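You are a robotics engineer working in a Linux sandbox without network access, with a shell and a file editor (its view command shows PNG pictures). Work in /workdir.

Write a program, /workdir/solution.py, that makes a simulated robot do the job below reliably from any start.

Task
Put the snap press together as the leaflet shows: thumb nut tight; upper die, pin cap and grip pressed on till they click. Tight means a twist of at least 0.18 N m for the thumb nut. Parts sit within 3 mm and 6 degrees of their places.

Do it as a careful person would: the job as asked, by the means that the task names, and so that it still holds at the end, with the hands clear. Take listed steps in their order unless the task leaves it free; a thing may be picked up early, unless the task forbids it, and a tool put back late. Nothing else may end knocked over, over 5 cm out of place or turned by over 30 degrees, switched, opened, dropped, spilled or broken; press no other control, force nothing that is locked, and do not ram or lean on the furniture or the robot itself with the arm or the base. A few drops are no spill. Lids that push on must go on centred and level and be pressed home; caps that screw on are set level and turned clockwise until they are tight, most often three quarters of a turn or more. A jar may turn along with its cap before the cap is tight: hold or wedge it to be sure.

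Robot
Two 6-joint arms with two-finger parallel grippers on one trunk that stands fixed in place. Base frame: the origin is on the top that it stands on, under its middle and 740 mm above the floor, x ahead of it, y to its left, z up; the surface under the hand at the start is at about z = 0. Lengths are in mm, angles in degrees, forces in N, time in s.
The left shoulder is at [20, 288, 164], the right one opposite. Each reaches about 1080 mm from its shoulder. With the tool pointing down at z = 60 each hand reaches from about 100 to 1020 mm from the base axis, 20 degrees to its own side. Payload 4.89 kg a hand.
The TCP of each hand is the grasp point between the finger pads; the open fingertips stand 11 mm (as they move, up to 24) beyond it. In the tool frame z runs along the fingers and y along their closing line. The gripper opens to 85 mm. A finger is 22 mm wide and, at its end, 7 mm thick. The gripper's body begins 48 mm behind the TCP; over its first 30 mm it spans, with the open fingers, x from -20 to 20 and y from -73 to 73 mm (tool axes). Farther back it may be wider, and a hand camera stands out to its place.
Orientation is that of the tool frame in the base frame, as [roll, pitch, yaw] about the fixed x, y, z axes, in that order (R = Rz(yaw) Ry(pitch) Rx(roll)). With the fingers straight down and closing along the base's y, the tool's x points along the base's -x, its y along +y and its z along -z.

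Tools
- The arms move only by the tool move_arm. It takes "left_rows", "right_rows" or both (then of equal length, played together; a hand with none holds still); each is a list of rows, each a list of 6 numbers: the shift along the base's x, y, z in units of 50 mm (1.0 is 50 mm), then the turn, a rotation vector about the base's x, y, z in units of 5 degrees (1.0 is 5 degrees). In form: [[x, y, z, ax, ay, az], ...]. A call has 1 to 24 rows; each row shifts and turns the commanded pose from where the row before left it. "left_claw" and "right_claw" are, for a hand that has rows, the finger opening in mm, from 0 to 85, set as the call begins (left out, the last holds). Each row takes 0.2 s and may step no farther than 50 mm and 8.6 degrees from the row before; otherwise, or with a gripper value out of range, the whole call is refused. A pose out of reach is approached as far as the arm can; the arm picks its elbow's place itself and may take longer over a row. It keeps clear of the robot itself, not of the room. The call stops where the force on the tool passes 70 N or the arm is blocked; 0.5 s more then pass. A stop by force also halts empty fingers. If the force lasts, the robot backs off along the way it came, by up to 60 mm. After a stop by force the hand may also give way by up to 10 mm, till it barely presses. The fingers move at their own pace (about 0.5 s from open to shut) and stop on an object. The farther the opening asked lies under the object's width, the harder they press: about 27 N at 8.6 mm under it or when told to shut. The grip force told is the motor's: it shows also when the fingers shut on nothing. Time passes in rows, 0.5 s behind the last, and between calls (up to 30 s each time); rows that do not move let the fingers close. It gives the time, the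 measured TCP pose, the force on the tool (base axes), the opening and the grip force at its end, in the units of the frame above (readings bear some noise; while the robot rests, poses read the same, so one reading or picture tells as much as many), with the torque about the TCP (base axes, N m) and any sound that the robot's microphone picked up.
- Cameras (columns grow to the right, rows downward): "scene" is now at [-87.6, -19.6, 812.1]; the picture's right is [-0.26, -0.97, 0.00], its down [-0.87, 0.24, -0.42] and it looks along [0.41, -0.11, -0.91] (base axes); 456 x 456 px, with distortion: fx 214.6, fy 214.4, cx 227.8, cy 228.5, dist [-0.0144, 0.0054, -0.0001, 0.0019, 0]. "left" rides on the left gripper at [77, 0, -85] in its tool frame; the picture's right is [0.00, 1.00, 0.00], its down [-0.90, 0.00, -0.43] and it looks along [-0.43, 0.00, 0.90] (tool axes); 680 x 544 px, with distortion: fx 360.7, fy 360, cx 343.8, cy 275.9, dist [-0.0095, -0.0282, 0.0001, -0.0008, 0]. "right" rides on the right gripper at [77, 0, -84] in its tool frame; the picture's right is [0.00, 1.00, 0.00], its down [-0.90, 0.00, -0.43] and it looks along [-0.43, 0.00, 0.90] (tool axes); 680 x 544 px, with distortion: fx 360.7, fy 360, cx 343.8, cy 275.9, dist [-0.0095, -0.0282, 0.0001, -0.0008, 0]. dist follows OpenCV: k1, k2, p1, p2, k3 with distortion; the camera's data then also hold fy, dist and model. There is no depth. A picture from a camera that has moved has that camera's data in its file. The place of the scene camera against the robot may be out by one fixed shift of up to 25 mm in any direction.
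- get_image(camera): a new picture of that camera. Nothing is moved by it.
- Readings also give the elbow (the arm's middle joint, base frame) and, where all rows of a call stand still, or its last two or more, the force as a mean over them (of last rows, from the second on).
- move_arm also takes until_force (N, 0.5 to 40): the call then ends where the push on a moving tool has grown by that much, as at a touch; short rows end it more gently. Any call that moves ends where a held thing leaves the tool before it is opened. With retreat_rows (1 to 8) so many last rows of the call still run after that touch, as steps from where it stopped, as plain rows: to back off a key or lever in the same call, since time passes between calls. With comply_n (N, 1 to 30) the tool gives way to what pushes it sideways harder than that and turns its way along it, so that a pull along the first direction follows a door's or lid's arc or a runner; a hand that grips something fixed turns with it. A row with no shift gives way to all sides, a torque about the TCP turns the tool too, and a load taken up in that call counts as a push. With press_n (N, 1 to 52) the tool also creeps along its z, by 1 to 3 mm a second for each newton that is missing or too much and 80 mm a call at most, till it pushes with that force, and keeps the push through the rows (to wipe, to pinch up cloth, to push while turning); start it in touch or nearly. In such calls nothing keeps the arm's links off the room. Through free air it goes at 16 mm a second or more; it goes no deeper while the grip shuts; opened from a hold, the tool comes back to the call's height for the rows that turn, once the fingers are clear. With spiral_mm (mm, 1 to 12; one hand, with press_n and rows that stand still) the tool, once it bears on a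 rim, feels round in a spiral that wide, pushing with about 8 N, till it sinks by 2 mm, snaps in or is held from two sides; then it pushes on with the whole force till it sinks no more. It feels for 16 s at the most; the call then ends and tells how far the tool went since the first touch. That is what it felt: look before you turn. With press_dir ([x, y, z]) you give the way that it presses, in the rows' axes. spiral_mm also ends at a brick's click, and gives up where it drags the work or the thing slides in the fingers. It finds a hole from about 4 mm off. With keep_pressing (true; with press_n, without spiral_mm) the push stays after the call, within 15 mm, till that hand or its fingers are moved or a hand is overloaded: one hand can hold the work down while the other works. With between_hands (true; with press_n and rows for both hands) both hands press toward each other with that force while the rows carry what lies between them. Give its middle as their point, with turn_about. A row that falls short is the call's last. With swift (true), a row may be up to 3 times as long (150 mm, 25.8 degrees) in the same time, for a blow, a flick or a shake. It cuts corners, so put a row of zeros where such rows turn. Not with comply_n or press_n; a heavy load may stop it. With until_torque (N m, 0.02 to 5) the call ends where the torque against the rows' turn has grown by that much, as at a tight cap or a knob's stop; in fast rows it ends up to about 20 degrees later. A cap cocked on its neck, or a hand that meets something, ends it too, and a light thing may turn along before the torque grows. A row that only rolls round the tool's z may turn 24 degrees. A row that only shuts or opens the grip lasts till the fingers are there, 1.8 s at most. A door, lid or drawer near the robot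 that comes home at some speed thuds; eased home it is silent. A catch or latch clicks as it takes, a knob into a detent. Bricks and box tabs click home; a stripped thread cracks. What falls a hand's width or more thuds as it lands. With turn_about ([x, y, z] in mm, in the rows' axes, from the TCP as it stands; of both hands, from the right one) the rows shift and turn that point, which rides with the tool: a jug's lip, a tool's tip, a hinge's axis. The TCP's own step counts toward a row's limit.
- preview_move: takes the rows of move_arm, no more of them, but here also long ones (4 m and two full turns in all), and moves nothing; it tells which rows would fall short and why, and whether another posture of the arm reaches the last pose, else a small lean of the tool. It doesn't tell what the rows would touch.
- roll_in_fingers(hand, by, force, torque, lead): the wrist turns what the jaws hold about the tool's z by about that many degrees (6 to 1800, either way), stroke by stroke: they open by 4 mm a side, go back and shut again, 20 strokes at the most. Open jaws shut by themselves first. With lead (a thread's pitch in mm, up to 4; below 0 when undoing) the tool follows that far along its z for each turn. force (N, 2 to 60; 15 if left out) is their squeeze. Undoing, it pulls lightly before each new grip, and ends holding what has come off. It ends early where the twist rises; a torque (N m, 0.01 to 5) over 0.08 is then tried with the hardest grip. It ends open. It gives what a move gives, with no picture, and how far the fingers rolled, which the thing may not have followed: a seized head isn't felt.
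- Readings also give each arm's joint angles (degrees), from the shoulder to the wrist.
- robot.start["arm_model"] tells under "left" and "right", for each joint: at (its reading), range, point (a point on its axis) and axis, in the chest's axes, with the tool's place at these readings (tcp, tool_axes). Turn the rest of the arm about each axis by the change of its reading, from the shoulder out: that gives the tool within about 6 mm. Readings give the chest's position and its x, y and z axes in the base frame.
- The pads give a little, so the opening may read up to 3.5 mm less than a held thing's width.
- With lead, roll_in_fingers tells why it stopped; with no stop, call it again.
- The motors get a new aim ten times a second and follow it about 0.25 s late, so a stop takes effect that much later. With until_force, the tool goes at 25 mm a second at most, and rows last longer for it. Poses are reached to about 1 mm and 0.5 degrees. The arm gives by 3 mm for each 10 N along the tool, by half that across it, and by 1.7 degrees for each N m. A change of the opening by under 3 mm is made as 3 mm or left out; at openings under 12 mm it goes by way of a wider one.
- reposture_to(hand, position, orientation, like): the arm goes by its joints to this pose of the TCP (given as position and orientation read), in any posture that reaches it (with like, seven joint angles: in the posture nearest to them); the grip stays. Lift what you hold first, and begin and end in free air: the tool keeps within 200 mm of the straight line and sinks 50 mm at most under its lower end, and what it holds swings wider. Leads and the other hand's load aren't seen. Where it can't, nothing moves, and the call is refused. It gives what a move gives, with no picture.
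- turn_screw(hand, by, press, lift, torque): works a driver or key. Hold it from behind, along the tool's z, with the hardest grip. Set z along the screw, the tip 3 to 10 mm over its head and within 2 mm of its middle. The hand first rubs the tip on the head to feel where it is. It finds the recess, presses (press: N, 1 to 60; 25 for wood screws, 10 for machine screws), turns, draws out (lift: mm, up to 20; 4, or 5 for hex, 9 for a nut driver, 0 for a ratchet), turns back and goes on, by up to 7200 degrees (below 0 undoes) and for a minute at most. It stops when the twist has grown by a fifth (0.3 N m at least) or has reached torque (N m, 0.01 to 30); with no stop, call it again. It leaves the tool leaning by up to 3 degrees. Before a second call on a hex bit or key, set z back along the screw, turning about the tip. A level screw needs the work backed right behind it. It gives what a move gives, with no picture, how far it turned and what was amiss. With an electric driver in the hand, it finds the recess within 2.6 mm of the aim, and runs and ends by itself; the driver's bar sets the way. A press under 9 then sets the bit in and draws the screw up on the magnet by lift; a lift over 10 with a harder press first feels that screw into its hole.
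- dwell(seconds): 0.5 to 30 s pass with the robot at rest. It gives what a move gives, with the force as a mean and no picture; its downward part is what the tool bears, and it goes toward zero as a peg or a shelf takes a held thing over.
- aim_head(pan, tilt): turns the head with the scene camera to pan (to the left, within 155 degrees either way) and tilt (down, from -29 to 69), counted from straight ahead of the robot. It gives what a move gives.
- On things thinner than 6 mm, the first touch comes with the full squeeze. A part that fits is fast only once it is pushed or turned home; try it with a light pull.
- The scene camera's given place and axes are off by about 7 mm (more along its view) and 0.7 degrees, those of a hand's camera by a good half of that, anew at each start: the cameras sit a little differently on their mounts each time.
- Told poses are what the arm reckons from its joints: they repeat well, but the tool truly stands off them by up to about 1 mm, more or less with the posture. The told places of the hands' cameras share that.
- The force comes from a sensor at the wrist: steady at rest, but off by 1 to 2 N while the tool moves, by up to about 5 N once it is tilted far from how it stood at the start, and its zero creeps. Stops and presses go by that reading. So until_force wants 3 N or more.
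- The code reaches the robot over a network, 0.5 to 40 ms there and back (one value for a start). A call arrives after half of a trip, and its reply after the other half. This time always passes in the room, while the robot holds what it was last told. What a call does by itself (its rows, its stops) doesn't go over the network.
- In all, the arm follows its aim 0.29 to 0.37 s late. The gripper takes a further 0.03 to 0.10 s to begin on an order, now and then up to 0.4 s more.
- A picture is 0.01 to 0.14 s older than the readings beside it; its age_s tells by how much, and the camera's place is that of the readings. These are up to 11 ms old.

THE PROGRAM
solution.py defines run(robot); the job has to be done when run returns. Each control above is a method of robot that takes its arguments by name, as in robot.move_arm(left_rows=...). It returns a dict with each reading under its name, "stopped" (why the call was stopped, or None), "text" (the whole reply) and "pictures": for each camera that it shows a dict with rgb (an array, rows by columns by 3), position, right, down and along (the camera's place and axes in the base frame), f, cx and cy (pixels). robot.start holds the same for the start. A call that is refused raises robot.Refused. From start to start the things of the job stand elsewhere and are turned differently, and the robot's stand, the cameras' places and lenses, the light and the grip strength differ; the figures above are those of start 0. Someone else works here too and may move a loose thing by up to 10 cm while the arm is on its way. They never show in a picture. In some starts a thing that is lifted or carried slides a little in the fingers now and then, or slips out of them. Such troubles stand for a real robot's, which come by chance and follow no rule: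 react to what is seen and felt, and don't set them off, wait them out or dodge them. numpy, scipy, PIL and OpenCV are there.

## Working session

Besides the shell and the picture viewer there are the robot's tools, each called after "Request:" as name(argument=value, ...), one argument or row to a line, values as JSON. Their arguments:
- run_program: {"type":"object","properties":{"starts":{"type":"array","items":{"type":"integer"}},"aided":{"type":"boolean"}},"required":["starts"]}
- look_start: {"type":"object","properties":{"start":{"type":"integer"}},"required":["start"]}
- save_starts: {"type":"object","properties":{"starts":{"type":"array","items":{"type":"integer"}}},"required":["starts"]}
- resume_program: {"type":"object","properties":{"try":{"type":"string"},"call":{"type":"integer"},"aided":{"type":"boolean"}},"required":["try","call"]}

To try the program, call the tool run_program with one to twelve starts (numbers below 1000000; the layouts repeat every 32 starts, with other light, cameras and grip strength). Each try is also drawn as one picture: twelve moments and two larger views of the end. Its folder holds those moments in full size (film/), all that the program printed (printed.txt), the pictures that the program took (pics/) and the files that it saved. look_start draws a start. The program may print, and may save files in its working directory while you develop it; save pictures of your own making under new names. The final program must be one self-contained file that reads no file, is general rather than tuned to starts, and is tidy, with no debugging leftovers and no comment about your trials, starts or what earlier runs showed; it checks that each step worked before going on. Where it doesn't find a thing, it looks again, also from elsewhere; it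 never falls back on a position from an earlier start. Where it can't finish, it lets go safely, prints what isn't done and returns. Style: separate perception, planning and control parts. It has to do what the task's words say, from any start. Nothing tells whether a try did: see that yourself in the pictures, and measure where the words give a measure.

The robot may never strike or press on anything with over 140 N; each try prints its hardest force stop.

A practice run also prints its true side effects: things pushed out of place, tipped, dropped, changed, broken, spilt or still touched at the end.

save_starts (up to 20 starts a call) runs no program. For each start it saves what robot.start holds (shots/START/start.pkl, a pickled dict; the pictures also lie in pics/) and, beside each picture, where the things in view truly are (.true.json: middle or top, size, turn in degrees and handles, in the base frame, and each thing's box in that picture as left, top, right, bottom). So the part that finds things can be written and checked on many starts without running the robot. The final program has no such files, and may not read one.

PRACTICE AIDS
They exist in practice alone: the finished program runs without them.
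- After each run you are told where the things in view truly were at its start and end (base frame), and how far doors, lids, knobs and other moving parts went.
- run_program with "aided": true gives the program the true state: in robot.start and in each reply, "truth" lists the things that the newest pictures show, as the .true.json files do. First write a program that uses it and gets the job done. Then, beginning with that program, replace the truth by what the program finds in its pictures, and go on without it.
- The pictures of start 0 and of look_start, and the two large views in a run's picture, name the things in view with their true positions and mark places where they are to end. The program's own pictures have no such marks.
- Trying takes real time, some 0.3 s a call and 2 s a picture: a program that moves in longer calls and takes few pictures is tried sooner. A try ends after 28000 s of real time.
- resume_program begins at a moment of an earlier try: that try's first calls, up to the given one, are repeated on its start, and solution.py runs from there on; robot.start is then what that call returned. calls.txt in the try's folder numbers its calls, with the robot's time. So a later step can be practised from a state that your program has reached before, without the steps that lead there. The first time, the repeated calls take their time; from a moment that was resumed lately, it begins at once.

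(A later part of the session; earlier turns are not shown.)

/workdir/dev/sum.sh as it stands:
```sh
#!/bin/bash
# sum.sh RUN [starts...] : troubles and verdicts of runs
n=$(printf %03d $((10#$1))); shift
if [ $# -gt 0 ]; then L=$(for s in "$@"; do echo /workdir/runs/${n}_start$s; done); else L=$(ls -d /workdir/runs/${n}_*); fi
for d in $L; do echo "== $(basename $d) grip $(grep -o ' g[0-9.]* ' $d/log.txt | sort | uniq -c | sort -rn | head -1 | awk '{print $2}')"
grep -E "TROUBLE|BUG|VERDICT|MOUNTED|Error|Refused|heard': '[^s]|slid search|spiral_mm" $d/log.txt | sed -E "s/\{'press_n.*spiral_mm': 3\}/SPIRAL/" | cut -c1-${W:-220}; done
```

Request:
run_program(
  starts=[218,219,224,225,226,227,228,237,242,249],
  aided=true,
)

```text
start 218: the program ran to its end; ended at 1754 s after 959 calls; force stops 0; side effects: none; picture: runs/048_start218/film.png
truly, at the start (base frame, mm): lower die middle [384.0, 233.0, 31.0], turned 89.0 degrees; edge guide middle [340.0, -250.0, 29.0], turned 0.0 degrees; guide bushing middle [306.0, 269.0, 27.0], turned -92.0 degrees; return spring middle [309.0, 201.0, 21.0], turned -86.0 degrees; ram middle [386.0, 323.0, 53.0], turned 89.0 degrees; press lever middle [415.0, -230.0, 40.0], turned -90.0 degrees; upper die middle [264.0, 235.0, 16.0], turned 89.0 degrees; pin cap middle [390.0, -352.0, 15.0], turned 114.0 degrees; lever grip middle [274.0, -385.0, 15.0], turned 171.0 degrees; press leaflet middle [573.0, -224.0, 133.0], turned -88.0 degrees; small neck band middle [500.0, 347.0, 2.0], its own corners [[465.0, 268.0, 1.0], [531.0, 267.0, 1.0], [534.0, 268.0, 2.0], [468.0, 268.0, 3.0]], 56% lying open; press frame middle [330.0, 30.0, 98.0], turned -90.0 degrees; stand foot middle [460.0, -20.0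, 781.0], turned -90.0 degrees; lever board middle [340.0, -245.0, 15.0], turned -90.0 degrees; grey cardigan middle [295.0, 559.0, 28.0], its own corners (two of the hem, then the upper outer ends) [[303.0, 633.0, 3.0], [365.0, 480.0, 3.0], [294.0, 504.0, 5.0], [238.0, 561.0, 2.0]], the middle of its top edge [353.0, 586.0, 2.0], 16% lying open; top parts board middle [640.0, 460.0, 769.0], turned -90.0 degrees
truly, at the end (base frame, mm): lower die middle [329.0, -5.0, 44.0], turned 92.0 degrees; edge guide middle [324.0, 36.0, 41.0], turned -90.0 degrees; guide bushing middle [328.0, -5.0, 121.0], turned -132.0 degrees; return spring middle [328.0, -5.0, 147.0], turned -141.0 degrees; ram middle [328.0, -4.0, 125.0], turned 81.0 degrees; press lever middle [331.0, -8.0, 192.0], turned -88.0 degrees; pivot pin middle [327.0, 61.0, 180.0], turned 90.0 degrees; thumb nut middle [259.0, 35.0, 42.0], turned -143.0 degrees; pin cap middle [352.0, 61.0, 180.0], turned -90.0 degrees; lever grip middle [333.0, -84.0, 199.0], turned -110.0 degrees; press leaflet middle [573.0, -224.0, 133.0], turned -88.0 degrees; reel board middle [440.0, 460.0, 776.0], turned -90.0 degrees; top parts board middle [640.0, 460.0, 769.0], turned -90.0 degrees; small neck band middle [500.0, 347.0, 2.0], its own corners [[465.0, 268.0, 1.0], [531.0, 267.0, 1.0], [534.0, 268.0, 2.0], [468.0, 268.0, 3.0]], 56% lying open; orange shorts middle [275.0, -495.0, 42.0], its own corners (two of the hem, then the upper outer ends) [[227.0, -467.0, 1.0], [261.0, -551.0, 1.0], [313.0, -519.0, 4.0], [312.0, -470.0, 1.0]], the middle of its top edge [349.0, -475.0, 2.0], 19% lying open; grey cardigan middle [295.0, 559.0, 28.0], its own corners (two of the hem, then the upper outer ends) [[303.0, 633.0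, 3.0], [365.0, 480.0, 3.0], [294.0, 504.0, 5.0], [238.0, 561.0, 2.0]], the middle of its top edge [353.0, 586.0, 2.0], 16% lying open

start 219: the program ran to its end; ended at 793 s after 432 calls; force stops 0; side effects: none; picture: runs/048_start219/film.png
truly, at the start (base frame, mm): lower die middle [383.0, 177.0, 31.0], turned 85.0 degrees; edge guide middle [340.0, -300.0, 29.0], turned 0.0 degrees; guide bushing middle [348.0, 302.0, 27.0], turned 90.0 degrees; return spring middle [448.0, 215.0, 10.0], turned 92.0 degrees; ram middle [391.0, 267.0, 53.0], turned 85.0 degrees; press lever middle [415.0, -280.0, 40.0], turned -90.0 degrees; pivot pin middle [260.0, -225.0, 34.0], turned 90.0 degrees; thumb nut middle [242.0, 253.0, 16.0], turned 122.0 degrees; pin cap middle [281.0, -326.0, 15.0], turned -41.0 degrees; lever grip middle [305.0, -417.0, 17.0], turned -175.0 degrees; press leaflet middle [577.0, -221.0, 133.0], turned -90.0 degrees; small neck band middle [500.0, 297.0, 2.0], its own corners [[465.0, 218.0, 1.0], [531.0, 217.0, 1.0], [534.0, 218.0, 2.0], [468.0, 218.0, 3.0]], 56% lying open; press frame middle [330.0, -20.0, 98.0], turned -90.0 degrees; lever board middle [340.0, -295.0, 15.0], turned -90.0 degrees; small parts board middle [327.0, 227.0, 15.0], turned -95.0 degrees; grey cardigan middle [295.0, 509.0, 28.0], its own corners (two of the hem, then the upper outer ends) [[303.0, 583.0, 3.0], [365.0, 430.0, 3.0], [294.0, 454.0, 5.0], [238.0, 511.0, 2.0]], the middle of its top edge [353.0, 536.0, 2.0], 16% lying open
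truly, at the end (base frame, mm): lower die middle [329.0, -56.0, 44.0], turned 26.0 degrees; edge guide middle [324.0, -16.0, 41.0], turned -90.0 degrees; guide bushing middle [329.0, -56.0, 121.0], turned 41.0 degrees; return spring middle [330.0, -57.0, 147.0], turned -16.0 degrees; ram middle [391.0, 266.0, 53.0], turned 85.0 degrees; press lever middle [415.0, -280.0, 40.0], turned -90.0 degrees; upper die middle [263.0, 187.0, 16.0], turned 85.0 degrees; lever grip middle [305.0, -417.0, 17.0], turned -179.0 degrees; press frame middle [329.0, -21.0, 98.0], turned -89.0 degrees; lever board middle [340.0, -295.0, 15.0], turned -90.0 degrees; press leaflet middle [577.0, -221.0, 133.0], turned -90.0 degrees; small parts board middle [327.0, 227.0, 15.0], turned -95.0 degrees; small neck band middle [500.0, 297.0, 2.0], its own corners [[465.0, 218.0, 1.0], [531.0, 217.0, 1.0], [534.0, 218.0, 2.0], [468.0, 218.0, 3.0]], 56% lying open
Trouble('the right arm fell short of its aim')

start 224: the program ran to its end; ended at 2224 s after 1296 calls; force stops 0; side effects: none; picture: runs/048_start224/film.png
truly, at the start (base frame, mm): lower die middle [405.0, 77.0, 31.0], turned 91.0 degrees; edge guide middle [302.0, -357.0, 26.0], turned 177.0 degrees; guide bushing middle [332.0, 201.0, 27.0], turned -12.0 degrees; return spring middle [429.0, 17.0, 10.0], turned 0.0 degrees; ram middle [404.0, 167.0, 53.0], turned 91.0 degrees; press lever middle [410.0, -383.0, 40.0], turned -90.0 degrees; pivot pin middle [255.0, -328.0, 34.0], turned 90.0 degrees; thumb nut middle [216.0, 120.0, 8.0], turned 79.0 degrees; upper die middle [285.0, 75.0, 16.0], turned 91.0 degrees; pin cap middle [261.0, -420.0, 15.0], turned -172.0 degrees; lever grip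 middle [278.0, -503.0, 19.0], turned -7.0 degrees; press leaflet middle [571.0, -357.0, 133.0], turned -91.0 degrees; small neck band middle [500.0, 197.0, 2.0], its own corners [[465.0, 118.0, 1.0], [531.0, 117.0, 1.0], [534.0, 118.0, 2.0], [468.0, 118.0, 3.0]], 56% lying open; small parts board middle [345.0, 121.0, 15.0], turned -89.0 degrees; press frame middle [330.0, -120.0, 98.0], turned -90.0 degrees; lever board middle [335.0, -398.0, 15.0], turned -90.0 degrees
truly, at the end (base frame, mm): lower die middle [329.0, -155.0, 44.0], turned 30.0 degrees; edge guide middle [323.0, -116.0, 41.0], turned -90.0 degrees; guide bushing middle [329.0, -155.0, 121.0], turned -42.0 degrees; return spring middle [329.0, -155.0, 147.0], turned -100.0 degrees; ram middle [330.0, -155.0, 125.0], turned 2.0 degrees; press lever middle [329.0, -159.0, 192.0], turned -90.0 degrees; pivot pin middle [327.0, -90.0, 180.0], turned 90.0 degrees; thumb nut middle [259.0, -116.0, 42.0], turned -115.0 degrees; upper die middle [330.0, -155.0, 78.0], turned 134.0 degrees; pin cap middle [352.0, -90.0, 180.0], turned -90.0 degrees; lever grip middle [329.0, -235.0, 199.0], turned 61.0 degrees; press leaflet middle [571.0, -357.0, 133.0], turned -91.0 degrees; small neck band middle [500.0, 197.0, 2.0], its own corners [[465.0, 118.0, 1.0], [531.0, 117.0, 1.0], [534.0, 118.0, 2.0], [468.0, 118.0, 3.0]], 56% lying open; orange shorts middle [275.0, -645.0, 42.0], its own corners (two of the hem, then the upper outer ends) [[227.0, -617.0, 1.0], [261.0, -701.0, 1.0], [313.0, -669.0, 4.0], [312.0, -620.0, 1.0]], the middle of its top edge [349.0, -625.0, 2.0], 19% lying open; grey cardigan middle [295.0, 409.0, 28.0], its own corners (two of the hem, then the upper outer ends) [[303.0,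 483.0, 3.0], [365.0, 330.0, 3.0], [294.0, 354.0, 5.0], [238.0, 411.0, 2.0]], the middle of its top edge [353.0, 436.0, 2.0], 16% lying open

start 225: the program ran to its end; ended at 1418 s after 825 calls; force stops 0; side effects: none; picture: runs/048_start225/film.png
truly, at the start (base frame, mm): lower die middle [390.0, 180.0, 31.0], turned 90.0 degrees; edge guide middle [344.0, -309.0, 29.0], turned -1.0 degrees; guide bushing middle [222.0, 212.0, 19.0], turned -85.0 degrees; return spring middle [457.0, 231.0, 12.0], turned -81.0 degrees; ram middle [390.0, 270.0, 53.0], turned 90.0 degrees; press lever middle [420.0, -291.0, 40.0], turned -91.0 degrees; pivot pin middle [266.0, -233.0, 34.0], turned 89.0 degrees; thumb nut middle [373.0, 342.0, 8.0], turned 115.0 degrees; upper die middle [270.0, 180.0, 16.0], turned 90.0 degrees; pin cap middle [303.0, -248.0, 15.0], turned -22.0 degrees; lever grip middle [252.0, -447.0, 12.0], turned -123.0 degrees; press leaflet middle [617.0, -280.0, 133.0], turned -93.0 degrees; small neck band middle [500.0, 297.0, 2.0], its own corners [[465.0, 218.0, 1.0], [531.0, 217.0, 1.0], [534.0, 218.0, 2.0], [468.0, 218.0, 2.0]], 56% lying open; press frame middle [330.0, -20.0, 98.0], turned -90.0 degrees; lever board middle [345.0, -304.0, 15.0], turned -91.0 degrees; small parts board middle [330.0, 225.0, 15.0], turned -90.0 degrees
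truly, at the end (base frame, mm): lower die middle [328.0, -56.0, 44.0], turned 50.0 degrees; edge guide middle [323.0, -16.0, 41.0], turned -90.0 degrees; guide bushing middle [328.0, -56.0, 121.0], turned -115.0 degrees; return spring middle [328.0, -56.0, 147.0], turned 137.0 degrees; ram middle [328.0, -56.0, 125.0], turned 40.0 degrees; press lever middle [329.0, -61.0, 192.0], turned -89.0 degrees; pivot pin middle [326.0, 9.0, 180.0], turned 91.0 degrees; thumb nut middle [258.0, -16.0, 42.0], turned -161.0 degrees; pin cap middle [351.0, 9.0, 180.0], turned 91.0 degrees; lever grip middle [330.0, -137.0, 199.0], turned -74.0 degrees; press leaflet middle [617.0, -280.0, 133.0], turned -93.0 degrees; small neck band middle [500.0, 297.0, 2.0], its own corners [[465.0, 218.0, 1.0], [531.0, 217.0, 1.0], [534.0, 218.0, 2.0], [468.0, 218.0, 3.0]], 56% lying open; orange shorts middle [275.0, -545.0, 42.0], its own corners (two of the hem, then the upper outer ends) [[227.0, -517.0, 1.0], [261.0, -601.0, 1.0], [313.0, -569.0, 4.0], [312.0, -520.0, 1.0]], the middle of its top edge [349.0, -525.0, 2.0], 19% lying open; grey cardigan middle [295.0, 509.0, 28.0], its own corners (two of the hem, then the upper outer ends) [[303.0, 583.0, 3.0], [365.0, 430.0, 3.0], [294.0, 454.0, 5.0], [238.0, 511.0, 2.0]], the middle of its top edge [353.0, 536.0, 2.0], 16% lying open

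start 226: the program ran to its end; ended at 1436 s after 863 calls; force stops 0; side effects: none; picture: runs/048_start226/film.png
truly, at the start (base frame, mm): lower die middle [390.0, 130.0, 31.0], turned 90.0 degrees; edge guide middle [339.0, -357.0, 29.0], turned -5.0 degrees; guide bushing middle [357.0, 175.0, 27.0], turned 20.0 degrees; return spring middle [365.0, 68.0, 13.0], turned 97.0 degrees; ram middle [390.0, 220.0, 53.0], turned 90.0 degrees; press lever middle [415.0, -344.0, 40.0], turned -95.0 degrees; pivot pin middle [266.0, -275.0, 34.0], turned 85.0 degrees; thumb nut middle [263.0, 259.0, 16.0], turned -97.0 degrees; upper die middle [270.0, 130.0, 16.0], turned 90.0 degrees; pin cap middle [280.0, -345.0, 15.0], turned -1.0 degrees; lever grip middle [277.0, -403.0, 20.0], turned -156.0 degrees; press leaflet middle [597.0, -349.0, 133.0], turned -95.0 degrees; small neck band middle [500.0, 247.0, 2.0], its own corners [[465.0, 168.0, 1.0], [531.0, 167.0, 1.0], [534.0, 168.0, 2.0], [468.0, 168.0, 3.0]], 56% lying open; lever board middle [339.0, -352.0, 15.0], turned -95.0 degrees; press frame middle [330.0, -70.0, 98.0], turned -90.0 degrees; small parts board middle [330.0, 175.0, 15.0], turned -90.0 degrees
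truly, at the end (base frame, mm): lower die middle [329.0, -105.0, 44.0], turned 12.0 degrees; edge guide middle [324.0, -65.0, 41.0], turned -90.0 degrees; guide bushing middle [329.0, -106.0, 121.0], turned -29.0 degrees; return spring middle [329.0, -106.0, 147.0], turned 118.0 degrees; ram middle [329.0, -106.0, 125.0], turned 69.0 degrees; press lever middle [330.0, -109.0, 192.0], turned -90.0 degrees; pivot pin middle [327.0, -40.0, 180.0], turned 90.0 degrees; thumb nut middle [259.0, -66.0, 42.0], turned 115.0 degrees; upper die middle [329.0, -106.0, 78.0], turned 63.0 degrees; pin cap middle [352.0, -40.0, 180.0], turned 90.0 degrees; lever grip middle [330.0, -185.0, 199.0], turned 15.0 degrees; press leaflet middle [597.0, -349.0, 133.0], turned -95.0 degrees; small neck band middle [500.0, 247.0, 2.0], its own corners [[465.0, 168.0, 1.0], [531.0, 167.0, 1.0], [534.0, 168.0, 2.0], [468.0, 168.0, 3.0]], 56% lying open; orange shorts middle [275.0, -595.0, 42.0], its own corners (two of the hem, then the upper outer ends) [[227.0, -567.0, 1.0], [261.0, -651.0, 1.0], [313.0, -619.0, 4.0], [312.0, -570.0, 1.0]], the middle of its top edge [349.0, -575.0, 2.0], 19% lying open; grey cardigan middle [295.0, 459.0, 28.0], its own corners (two of the hem, then the upper outer ends) [[303.0, 533.0, 3.0], [365.0, 380.0, 3.0], [294.0, 404.0, 5.0], [238.0, 461.0, 2.0]], the middle of its top edge [353.0, 486.0, 2.0], 16% lying open

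start 227: the program ran to its end; ended at 1719 s after 1013 calls; force stops 0; side effects: none; picture: runs/048_start227/film.png
truly, at the start (base frame, mm): lower die middle [390.0, 230.0, 31.0], turned 90.0 degrees; edge guide middle [369.0, -247.0, 24.0], turned 176.0 degrees; guide bushing middle [219.0, 359.0, 19.0], turned -100.0 degrees; return spring middle [345.0, 197.0, 21.0], turned -155.0 degrees; ram middle [390.0, 320.0, 53.0], turned 90.0 degrees; press lever middle [407.0, -247.0, 40.0], turned -94.0 degrees; pivot pin middle [257.0, -181.0, 34.0], turned 86.0 degrees; thumb nut middle [333.0, 262.0, 16.0], turned 122.0 degrees; upper die middle [270.0, 230.0, 16.0], turned 90.0 degrees; pin cap middle [270.0, -243.0, 15.0], turned 42.0 degrees; lever grip middle [373.0, -367.0, 19.0], turned 46.0 degrees; press leaflet middle [569.0, -216.0, 133.0], turned -89.0 degrees; small neck band middle [500.0, 347.0, 2.0], its own corners [[465.0, 268.0, 1.0], [531.0, 267.0, 1.0], [534.0, 268.0, 2.0], [468.0, 268.0, 3.0]], 56% lying open; press frame middle [330.0, 30.0, 98.0], turned -90.0 degrees; stand foot middle [460.0, -20.0, 781.0], turned -90.0 degrees; grey cardigan middle [295.0, 559.0, 28.0], its own corners (two of the hem, then the upper outer ends) [[303.0, 633.0, 3.0], [365.0, 480.0, 3.0], [294.0, 504.0, 5.0], [238.0, 561.0, 2.0]], the middle of its top edge [353.0, 586.0, 2.0], 16% lying open
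truly, at the end (base frame, mm): lower die middle [329.0, -5.0, 44.0], turned 30.0 degrees; edge guide middle [324.0, 35.0, 41.0], turned -90.0 degrees; guide bushing middle [328.0, -5.0, 121.0], turned -84.0 degrees; return spring middle [328.0, -5.0, 147.0], turned -177.0 degrees; ram middle [328.0, -5.0, 125.0], turned 40.0 degrees; press lever middle [329.0, -8.0, 192.0], turned -90.0 degrees; pivot pin middle [327.0, 61.0, 180.0], turned 90.0 degrees; thumb nut middle [259.0, 35.0, 42.0], turned -66.0 degrees; pin cap middle [352.0, 61.0, 180.0], turned -90.0 degrees; lever grip middle [328.0, -84.0, 199.0], turned 105.0 degrees; press leaflet middle [569.0, -216.0, 133.0], turned -89.0 degrees; small neck band middle [500.0, 347.0, 2.0], its own corners [[465.0, 268.0, 1.0], [531.0, 267.0, 1.0], [534.0, 268.0, 2.0], [468.0, 268.0, 3.0]], 56% lying open; orange shorts middle [275.0, -495.0, 42.0], its own corners (two of the hem, then the upper outer ends) [[227.0, -467.0, 1.0], [261.0, -551.0, 1.0], [313.0, -519.0, 4.0], [312.0, -470.0, 1.0]], the middle of its top edge [349.0, -475.0, 2.0], 19% lying open; grey cardigan middle [295.0, 559.0, 28.0], its own corners (two of the hem, then the upper outer ends) [[303.0, 633.0, 3.0], [365.0, 480.0, 3.0], [294.0, 504.0, 5.0], [238.0, 561.0, 2.0]], the middle of its top edge [353.0, 586.0, 2.0], 16% lying open

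start 228: the program ran to its end; ended at 1502 s after 862 calls; force stops 0; side effects: none; picture: runs/048_start228/film.png
truly, at the start (base frame, mm): lower die middle [390.0, 230.0, 31.0], turned 90.0 degrees; edge guide middle [334.0, -309.0, 26.0], turned -9.0 degrees; guide bushing middle [285.0, 393.0, 19.0], turned -128.0 degrees; return spring middle [254.0, 174.0, 13.0], turned 107.0 degrees; ram middle [390.0, 320.0, 53.0], turned 90.0 degrees; press lever middle [415.0, -230.0, 40.0], turned -90.0 degrees; pivot pin middle [260.0, -175.0, 34.0], turned 90.0 degrees; thumb nut middle [240.0, 332.0, 16.0], turned 105.0 degrees; upper die middle [270.0, 230.0, 16.0], turned 90.0 degrees; pin cap middle [260.0, -245.0, 15.0], turned 90.0 degrees; lever grip middle [259.0, -368.0, 16.0], turned -152.0 degrees; press leaflet middle [595.0, -226.0, 133.0], turned -95.0 degrees; press frame middle [330.0, 30.0, 98.0], turned -90.0 degrees; lever board middle [340.0, -245.0, 15.0], turned -90.0 degrees; small neck band middle [500.0, 347.0, 2.0], its own corners [[465.0, 268.0, 1.0], [531.0, 267.0, 1.0], [534.0, 268.0, 2.0], [468.0, 268.0, 3.0]], 56% lying open; grey cardigan middle [295.0, 559.0, 28.0], its own corners (two of the hem, then the upper outer ends) [[303.0, 633.0, 3.0], [365.0, 480.0, 3.0], [294.0, 504.0, 5.0], [238.0, 561.0, 2.0]], the middle of its top edge [353.0, 586.0, 2.0], 16% lying open
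truly, at the end (base frame, mm): lower die middle [329.0, -5.0, 44.0], turned 91.0 degrees; edge guide middle [325.0, 35.0, 41.0], turned -90.0 degrees; guide bushing middle [330.0, -6.0, 121.0], turned 176.0 degrees; return spring middle [330.0, -6.0, 147.0], turned 140.0 degrees; ram middle [330.0, -6.0, 125.0], turned 36.0 degrees; press lever middle [330.0, -9.0, 192.0], turned -89.0 degrees; pivot pin middle [327.0, 60.0, 180.0], turned 90.0 degrees; thumb nut middle [259.0, 34.0, 42.0], turned -28.0 degrees; pin cap middle [352.0, 60.0, 180.0], turned -90.0 degrees; lever grip middle [331.0, -85.0, 199.0], turned -15.0 degrees; press leaflet middle [595.0, -226.0, 133.0], turned -95.0 degrees; small neck band middle [500.0, 347.0, 2.0], its own corners [[465.0, 268.0, 1.0], [531.0, 267.0, 1.0], [534.0, 268.0, 2.0], [468.0, 268.0, 3.0]], 56% lying open; orange shorts middle [275.0, -495.0, 42.0], its own corners (two of the hem, then the upper outer ends) [[227.0, -467.0, 1.0], [261.0, -551.0, 1.0], [313.0, -519.0, 4.0], [312.0, -470.0, 1.0]], the middle of its top edge [349.0, -475.0, 2.0], 19% lying open; grey cardigan middle [295.0, 559.0, 28.0], its own corners (two of the hem, then the upper outer ends) [[303.0, 633.0, 3.0], [365.0, 480.0, 3.0], [294.0, 504.0, 5.0], [238.0, 561.0, 2.0]], the middle of its top edge [353.0, 586.0, 2.0], 16% lying open

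start 237: the program ran to its end; ended at 1569 s after 894 calls; force stops 0; side effects: none; picture: runs/048_start237/film.png
truly, at the start (base frame, mm): lower die middle [390.0, 80.0, 31.0], turned 90.0 degrees; edge guide middle [344.0, -408.0, 29.0], turned -5.0 degrees; guide bushing middle [241.0, 173.0, 27.0], turned -135.0 degrees; return spring middle [443.0, 214.0, 13.0], turned -123.0 degrees; ram middle [390.0, 170.0, 53.0], turned 90.0 degrees; press lever middle [421.0, -395.0, 40.0], turned -95.0 degrees; pivot pin middle [271.0, -327.0, 34.0], turned 85.0 degrees; thumb nut middle [311.0, 220.0, 9.0], turned -137.0 degrees; upper die middle [270.0, 80.0, 16.0], turned 90.0 degrees; pin cap middle [282.0, -439.0, 15.0], turned -81.0 degrees; lever grip middle [336.0, -569.0, 12.0], turned 53.0 degrees; press leaflet middle [601.0, -352.0, 133.0], turned -93.0 degrees; small parts board middle [330.0, 125.0, 15.0], turned -90.0 degrees; small neck band middle [500.0, 197.0, 2.0], its own corners [[465.0, 118.0, 1.0], [531.0, 117.0, 1.0], [534.0, 118.0, 2.0], [468.0, 118.0, 3.0]], 56% lying open; lever board middle [345.0, -403.0, 15.0], turned -95.0 degrees; press frame middle [330.0, -120.0, 98.0], turned -90.0 degrees
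truly, at the end (base frame, mm): lower die middle [329.0, -155.0, 44.0], turned 49.0 degrees; edge guide middle [324.0, -115.0, 41.0], turned -90.0 degrees; guide bushing middle [329.0, -156.0, 121.0], turned -126.0 degrees; return spring middle [329.0, -156.0, 147.0], turned 177.0 degrees; ram middle [329.0, -156.0, 125.0], turned 56.0 degrees; press lever middle [329.0, -158.0, 192.0], turned -90.0 degrees; pivot pin middle [326.0, -89.0, 180.0], turned 90.0 degrees; thumb nut middle [259.0, -115.0, 42.0], turned 64.0 degrees; upper die middle [329.0, -155.0, 78.0], turned 42.0 degrees; pin cap middle [351.0, -89.0, 180.0], turned 90.0 degrees; lever grip middle [329.0, -234.0, 199.0], turned 176.0 degrees; press leaflet middle [601.0, -352.0, 133.0], turned -93.0 degrees; small neck band middle [500.0, 197.0, 2.0], its own corners [[465.0, 118.0, 1.0], [531.0, 117.0, 1.0], [534.0, 118.0, 2.0], [468.0, 118.0, 3.0]], 56% lying open; orange shorts middle [275.0, -645.0, 42.0], its own corners (two of the hem, then the upper outer ends) [[227.0, -617.0, 1.0], [261.0, -701.0, 1.0], [313.0, -669.0, 4.0], [312.0, -620.0, 1.0]], the middle of its top edge [349.0, -625.0, 2.0], 19% lying open

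start 242: the program ran to its end; ended at 1772 s after 974 calls; force stops 0; side effects: none; picture: runs/048_start242/film.png
truly, at the start (base frame, mm): lower die middle [390.0, 230.0, 31.0], turned 90.0 degrees; edge guide middle [339.0, -375.0, 15.0], turned 100.0 degrees; guide bushing middle [309.0, 313.0, 27.0], turned 13.0 degrees; return spring middle [303.0, 239.0, 21.0], turned -77.0 degrees; ram middle [390.0, 320.0, 53.0], turned 90.0 degrees; press lever middle [415.0, -230.0, 40.0], turned -90.0 degrees; pivot pin middle [260.0, -175.0, 34.0], turned 90.0 degrees; pin cap middle [333.0, -234.0, 15.0], turned 49.0 degrees; lever grip middle [299.0, -290.0, 20.0], turned 34.0 degrees; press leaflet middle [569.0, -208.0, 133.0], turned -90.0 degrees; small neck band middle [500.0, 347.0, 2.0], its own corners [[465.0, 268.0, 1.0], [531.0, 267.0, 1.0], [534.0, 268.0, 2.0], [468.0, 268.0, 3.0]], 56% lying open; press frame middle [330.0, 30.0, 98.0], turned -90.0 degrees; grey cardigan middle [295.0, 559.0, 28.0], its own corners (two of the hem, then the upper outer ends) [[303.0, 633.0, 3.0], [365.0, 480.0, 3.0], [294.0, 504.0, 5.0], [238.0, 561.0, 2.0]], the middle of its top edge [353.0, 586.0, 2.0], 16% lying open; lever board middle [340.0, -245.0, 15.0], turned -90.0 degrees; carton leaflet middle [649.0, 960.0, 373.0], turned -90.0 degrees
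truly, at the end (base frame, mm): lower die middle [329.0, -5.0, 44.0], turned 41.0 degrees; edge guide middle [324.0, 36.0, 41.0], turned -90.0 degrees; guide bushing middle [329.0, -5.0, 121.0], turned -38.0 degrees; return spring middle [329.0, -5.0, 147.0], turned -107.0 degrees; ram middle [330.0, -5.0, 125.0], turned 44.0 degrees; press lever middle [330.0, -10.0, 192.0], turned -90.0 degrees; pivot pin middle [327.0, 61.0, 180.0], turned 90.0 degrees; thumb nut middle [259.0, 35.0, 42.0], turned -30.0 degrees; pin cap middle [352.0, 60.0, 180.0], turned -90.0 degrees; lever grip middle [330.0, -86.0, 199.0], turned 123.0 degrees; press leaflet middle [569.0, -208.0, 133.0], turned -90.0 degrees; small neck band middle [500.0, 347.0, 2.0], its own corners [[465.0, 268.0, 1.0], [531.0, 267.0, 1.0], [534.0, 268.0, 2.0], [468.0, 268.0, 3.0]], 56% lying open; orange shorts middle [275.0, -495.0, 42.0], its own corners (two of the hem, then the upper outer ends) [[227.0, -467.0, 1.0], [261.0, -551.0, 1.0], [313.0, -519.0, 4.0], [312.0, -470.0, 1.0]], the middle of its top edge [349.0, -475.0, 2.0], 19% lying open; grey cardigan middle [295.0, 559.0, 28.0], its own corners (two of the hem, then the upper outer ends) [[303.0, 633.0, 3.0], [365.0, 480.0, 3.0], [294.0, 504.0, 5.0], [238.0, 561.0, 2.0]], the middle of its top edge [353.0, 586.0, 2.0], 16% lying open

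start 249: the program ran to its end; ended at 1491 s after 847 calls; force stops 0; side effects: none; picture: runs/048_start249/film.png
truly, at the start (base frame, mm): lower die middle [390.0, 230.0, 31.0], turned 90.0 degrees; edge guide middle [340.0, -250.0, 29.0], turned 0.0 degrees; guide bushing middle [227.0, 382.0, 19.0], turned 92.0 degrees; return spring middle [345.0, 174.0, 13.0], turned 175.0 degrees; ram middle [390.0, 320.0, 53.0], turned 90.0 degrees; press lever middle [415.0, -230.0, 40.0], turned -90.0 degrees; pivot pin middle [260.0, -175.0, 34.0], turned 90.0 degrees; thumb nut middle [328.0, 400.0, 8.0], turned 121.0 degrees; upper die middle [270.0, 230.0, 16.0], turned 90.0 degrees; pin cap middle [351.0, -369.0, 7.0], turned 83.0 degrees; lever grip middle [275.0, -348.0, 19.0], turned 141.0 degrees; small neck band middle [500.0, 347.0, 2.0], its own corners [[465.0, 268.0, 1.0], [531.0, 267.0, 1.0], [534.0, 268.0, 2.0], [468.0, 268.0, 3.0]], 56% lying open; press leaflet middle [585.0, -246.0, 133.0], turned -89.0 degrees; press frame middle [330.0, 30.0, 98.0], turned -90.0 degrees; stand foot middle [460.0, -20.0, 781.0], turned -90.0 degrees; small parts board middle [330.0, 275.0, 15.0], turned -90.0 degrees
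truly, at the end (base frame, mm): lower die middle [329.0, -5.0, 44.0], turned -154.0 degrees; edge guide middle [324.0, 35.0, 41.0], turned -90.0 degrees; guide bushing middle [329.0, -5.0, 121.0], turned 39.0 degrees; return spring middle [329.0, -5.0, 147.0], turned -136.0 degrees; ram middle [329.0, -4.0, 125.0], turned 39.0 degrees; press lever middle [329.0, -8.0, 192.0], turned -90.0 degrees; pivot pin middle [327.0, 61.0, 180.0], turned 90.0 degrees; thumb nut middle [259.0, 35.0, 42.0], turned -34.0 degrees; pin cap middle [352.0, 61.0, 180.0], turned 85.0 degrees; lever grip middle [330.0, -84.0, 199.0], turned 28.0 degrees; press leaflet middle [585.0, -246.0, 133.0], turned -89.0 degrees; small neck band middle [500.0, 347.0, 2.0], its own corners [[465.0, 268.0, 1.0], [531.0, 267.0, 1.0], [534.0, 268.0, 2.0], [468.0, 268.0, 3.0]], 56% lying open; orange shorts middle [275.0, -495.0, 42.0], its own corners (two of the hem, then the upper outer ends) [[227.0, -467.0, 1.0], [261.0, -551.0, 1.0], [313.0, -519.0, 4.0], [312.0, -470.0, 1.0]], the middle of its top edge [349.0, -475.0, 2.0], 19% lying open; grey cardigan middle [295.0, 559.0, 28.0], its own corners (two of the hem, then the upper outer ends) [[303.0, 633.0, 3.0], [365.0, 480.0, 3.0], [294.0, 504.0, 5.0], [238.0, 561.0, 2.0]], the middle of its top edge [353.0, 586.0, 2.0], 16% lying open
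```

```bash
cd /workdir; ls runs | tail -12; W=260 dev/sum.sh 048 219 | grep -v "slid search" | head -120
```

```text
047_start216
047_start217
048_start218
048_start219
048_start224
048_start225
048_start226
048_start227
048_start228
048_start237
048_start242
048_start249
== 048_start219 grip g0.1
#407 t766 TROUBLE return spring : the left arm fell short of its aim @ ['step', 'mount', 'release', 'withdraw', 'feel', 'line', 'play', 'drive'] l:[338.3 -82.1 163.1] h111 t85 camup o29.5 F[-4.8  0.5 -0.7] r:[282.3 -82.3 225.7] h30 t60 camdn o85.3 F[ 1.6 -1.1 
#409 t768 TROUBLE return spring : the left arm fell short of its aim @ ['step', 'recover', 'withdraw', 'feel', 'line', 'play', 'drive'] l:[338.5 -82.1 163. ] h111 t85 camup o29.5 F[-4.7  0.8 -0.7] r:[282.3 -82.3 225.7] h30 t60 camdn o85.3 F[ 1.7 -0.8  0.9]
#411 t770 TROUBLE return spring : the left arm fell short of its aim @ ['step', 'recover', 'withdraw', 'feel', 'line', 'play', 'drive'] l:[338.5 -82.1 163. ] h111 t85 camup o29.5 F[-4.7  0.6 -0.6] r:[282.3 -82.3 225.7] h30 t60 camdn o85.3 F[ 1.9 -0.7  0.7]
#413 t772 TROUBLE : the left arm fell short of its aim @ ['review', 'empty_hands', 'recover', 'withdraw', 'feel', 'line', 'play', 'drive'] l:[338.5 -82.1 163. ] h111 t85 camup o29.5 F[-4.9  0.6 -0.7] r:[282.3 -82.3 225.7] h30 t60 camdn o85.3 F[ 1.5 -0.9  0.5]
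#415 t775 TROUBLE return spring : the left arm fell short of its aim @ ['step', 'recover', 'withdraw', 'feel', 'line', 'play', 'drive'] l:[338.5 -82.1 163. ] h111 t85 camup o29.5 F[-4.9  0.7 -0.5] r:[282.3 -82.3 225.7] h30 t60 camdn o85.3 F[ 1.7 -0.8  0.8]
#417 t777 TROUBLE return spring : the left arm fell short of its aim @ ['step', 'recover', 'withdraw', 'feel', 'line', 'play', 'drive'] l:[338.5 -82.1 163. ] h111 t85 camup o29.5 F[-5.1  0.3 -0.5] r:[282.3 -82.3 225.7] h30 t60 camdn o85.3 F[ 1.6 -0.7  0.5]
#419 t779 TROUBLE return spring : the left arm fell short of its aim @ ['step', 'recover', 'withdraw', 'feel', 'line', 'play', 'drive'] l:[338.5 -82.1 163. ] h111 t85 camup o29.5 F[-5.   0.5 -0.5] r:[282.3 -82.3 225.7] h30 t60 camdn o85.3 F[ 1.6 -1.1  0.6]
#421 t782 TROUBLE : the left arm fell short of its aim @ ['review', 'empty_hands', 'recover', 'withdraw', 'feel', 'line', 'play', 'drive'] l:[338.5 -82.1 163. ] h111 t85 camup o29.5 F[-4.9  0.6 -0.3] r:[282.3 -82.3 225.7] h30 t60 camdn o85.3 F[ 1.7 -0.9  1. ]
#423 t784 TROUBLE return spring : the left arm fell short of its aim @ ['step', 'recover', 'withdraw', 'feel', 'line', 'play', 'drive'] l:[338.5 -82.1 163. ] h111 t85 camup o29.5 F[-4.9  0.5 -0.8] r:[282.3 -82.3 225.7] h30 t60 camdn o85.3 F[ 1.4 -1.   0.8]
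#425 t786 TROUBLE return spring : the left arm fell short of its aim @ ['step', 'recover', 'withdraw', 'feel', 'line', 'play', 'drive'] l:[338.5 -82.1 163. ] h111 t85 camup o29.5 F[-4.9  0.5 -0.4] r:[282.3 -82.3 225.7] h30 t60 camdn o85.3 F[ 1.7 -1.1  0.6]
#427 t788 TROUBLE return spring : the left arm fell short of its aim @ ['step', 'recover', 'withdraw', 'feel', 'line', 'play', 'drive'] l:[338.5 -82.1 163. ] h111 t85 camup o29.5 F[-5.   0.7 -0.6] r:[282.3 -82.3 225.7] h30 t60 camdn o85.3 F[ 1.8 -1.   0.7]
#429 t790 TROUBLE : the left arm fell short of its aim @ ['empty_hands', 'recover', 'withdraw', 'feel', 'line', 'play', 'drive'] l:[338.5 -82.1 163. ] h111 t85 camup o29.5 F[-5.2  0.4 -0.5] r:[282.3 -82.3 225.7] h30 t60 camdn o85.3 F[ 1.8 -1.1  1. ]
#430 t792 TROUBLE : the left arm fell short of its aim @ ['park', 'goes', 'withdraw', 'feel', 'line', 'play', 'drive'] l:[338.5 -82.1 163. ] h111 t85 camup o29.5 F[-4.9  0.6 -0.6] r:[282.3 -82.3 225.7] h30 t60 camdn o85.3 F[ 1.8 -0.9  1. ]
#431 t792 TROUBLE : the right arm fell short of its aim @ ['park', 'goes', 'withdraw', 'feel', 'line', 'play', 'drive'] l:[338.5 -82.1 163. ] h111 t85 camup o29.5 F[-4.9  0.7 -0.6] r:[282.3 -82.3 225.7] h30 t60 camdn o85.3 F[ 1.7 -0.9  0.9]
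#431 t792 MOUNTED 4
#432 t792 VERDICT press [329.0, -21.0, 98.0] -89.0 {'guide': 0.1, 'b nut': 0.4, 'r die': 259.5, 'shing': 0.7, 'pring': 1.1, 'ram': 335.6, 'lever': 280.3, 't pin': 284.1, 'n cap': 380.8, ' grip': 336.7}
```

```bash
cd /workdir; wc -l src/*; cat src/e_control.py
```

```text
   378 src/a_geometry.py
   277 src/b_models.py
   597 src/c_perception.py
   486 src/d_planning.py
   164 src/e_control.py
   358 src/f_workshop.py
   431 src/g_job.py
  2691 total


# =============================================================================
# Control
# =============================================================================

def fits_a_row(a, b):
    return np.linalg.norm((b - a)[:3, 3]) < 46 and np.linalg.norm(rotation_vector(b @ inverse(a))) < 8.4


def rows_through(poses):
    return np.round([[*(b - a)[:3, 3] / 50, *rotation_vector(b @ inverse(a)) / 5]
                     for a, b in zip(poses, poses[1:])], 5).tolist()


def drive(ways, claws=None, **options):
    """Runs hands through their poses, a row for each; tells whether a touch that was asked for ended it."""
    leader = next(iter(ways))
    for first in range(0, len(ways[leader]), 24):
        parts = {hand: poses[first:first + 24] for hand, poses in ways.items()}
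        call = {hand.side + "_rows": rows_through([hand.aim] + part) for hand, part in parts.items()}
        call.update({hand.side + "_claw": float(np.clip(claw, 0, FULL_OPENING))
                     for hand, claw in (claws or {}).items() if claw is not None})
        reply = leader.robot.move_arm(**call, **options)
        leader.readings.update(reply)
        stop = reply["stopped"]
        for hand, part in parts.items():
            hand.aim = part[-1]
            hand.clicks += any(sound in str(reply.get("heard")) for sound in ("click", "snap"))
            short = f"{hand.side} hand out of reach" in reply["text"]
            if short and not stop and hand.strays(3):
                stop = "fell short of its aim"
            if short or stop or "press_n" in options:
                hand.aim = hand.pose
        if stop and "left the tool" in stop:
            raise Trouble("the part has slipped out of the fingers")
        if stop and "asked" not in stop and "spiral_mm" not in options:
            raise Trouble(f"the {leader.side} arm {stop}")
        if stop:
            return True
    return False


class Hand:
    """One arm with its gripper and camera.

    aim is the pose that the arm is being told to keep; in contact it lies
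    beyond the measured pose by as much as the arm gives.  load is the thing in
    the fingers, handle where they hold it, and held its pose in the tool frame.
    """

    def __init__(self, robot, side, readings):
        self.robot, self.side, self.readings = robot, side, readings
        self.camera = Camera()
        self.aim = self.pose
        self.load, self.handle, self.held = None, None, SAME
        self.clicks = 0

    @property
    def pose(self):
        pose = shift(*self.readings[self.side + "_position"])
        pose[:3, :3] = Rotation.from_euler("xyz", self.readings[self.side + "_orientation"], degrees=True).as_matrix()
        return pose

    @property
    def opening(self):
        return float(np.clip(self.readings[self.side + "_opening"], 0, FULL_OPENING + 1))

    @property
    def force(self):
        return np.array(self.readings[self.side + "_contact_force"], float)

    @property
    def twist(self):
        """The torque on the tool about the vertical, in N m."""
        return self.readings[self.side + "_wrist_torque"][2]

    @property
    def holds(self):
        """Whether the fingers are as far apart as their load is wide."""
        return abs(self.opening - self.handle.width) < 3.5

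    def carrying(self, pose):
        """The tool pose that puts the load at this pose."""
        return pose @ inverse(self.held)

    def picture(self):
        self.rest(1)
        return self.robot.get_image(camera=self.side)["pictures"][self.side]

    def play(self, poses, claw=None, **options):
        return drive({self: poses}, {self: claw}, **options)

    def line(self, goal, step=25.0, **options):
        """Moves straight to a pose, by so many mm a row."""
        count = max(np.linalg.norm(goal[:3, 3] - self.aim[:3, 3]) / step,
                    np.linalg.norm(rotation_vector(goal @ inverse(self.aim))) / min(7, 2 * step), 0.5)
        return self.play([between(self.aim, goal, share) for share in spread(0, 1, 1 / count)[1:]], **options)

    def feel(self, goal, force=8):
        """Moves slowly to a pose; tells whether it met something on the way."""
        behind = self.force @ unit((goal - self.aim)[:3, 3])
        return self.line(goal, 5, until_force=force + float(np.clip(behind - 3, 0, 25)))

    def creep(self, goal):
        """Moves slowly to a pose, on a way that should be free."""
        if self.feel(goal):
            raise Trouble(f"the {self.side} hand touched something on its way")

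    def relax(self):
        """Gives way to whatever the hand is pushing or pulling on."""
        for _ in range(4):
            self.aim = self.pose
            self.rest(3)
            if np.linalg.norm(self.force) < 10:
                return
            self.line(shift(*5 * unit(self.force)) @ self.pose, 3)

    def rest(self, rows=2, claw=None):
        """Stands still, so that the fingers finish moving and the force is a mean."""
        self.play([self.aim] * rows, claw)

    def strays(self, by):
        """Whether the measured pose is off the aim by more than so many mm or degrees."""
        error = inverse(self.aim) @ self.pose
        return max(np.linalg.norm(error[:3, 3]), np.linalg.norm(rotation_vector(error))) > by

    def settle(self, goal):
        """In free air: brings the measured pose to a goal.

        The arm doesn't follow very small steps, so it comes anew from a little way off.
        """
        for _ in range(3):
            if np.allclose(self.aim, goal) and not self.strays(0.5):
                break
            if self.strays(0.5):
                self.aim = between(self.aim, self.pose, 1 if self.strays(1.2) else 0.6)
            self.play([between(self.aim, goal, 0.5) @ shift(0, 0, -1.5), goal @ shift(0, 0, -1.5), goal, goal])

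    def grip(self):
        """Shuts the fingers and waits till they have stopped."""
        self.rest(1, claw=0)
        for _ in range(3):
            if self.readings[self.side + "_grip_force"] > 15:
                break
            self.rest(2)

    def follow(self, postures):
        """Travels through postures that were planned from where the arm stands; tells whether the robot would."""
        if self.strays(1.2):
            self.aim = self.pose
        poses = [self.aim]
        for a, b in zip(postures, postures[1:]):
            for count in range(1, 200) if np.any(a != b) else ():
                leg = [arm_chain(self.side, a + (b - a) * step / count)[0] for step in range(1, count + 1)]
                if all(map(fits_a_row, poses[-1:] + leg, leg)):
                    poses += leg + leg[-1:]
                    break
        poses = poses[1:-1] or poses
        rows = rows_through([self.aim] + poses[::-math.ceil(len(poses) / 24)][::-1])
        if "fall short" in self.robot.preview_move(**{self.side + "_rows": rows})["text"]:
            return False
        self.play(poses)
        return True
```

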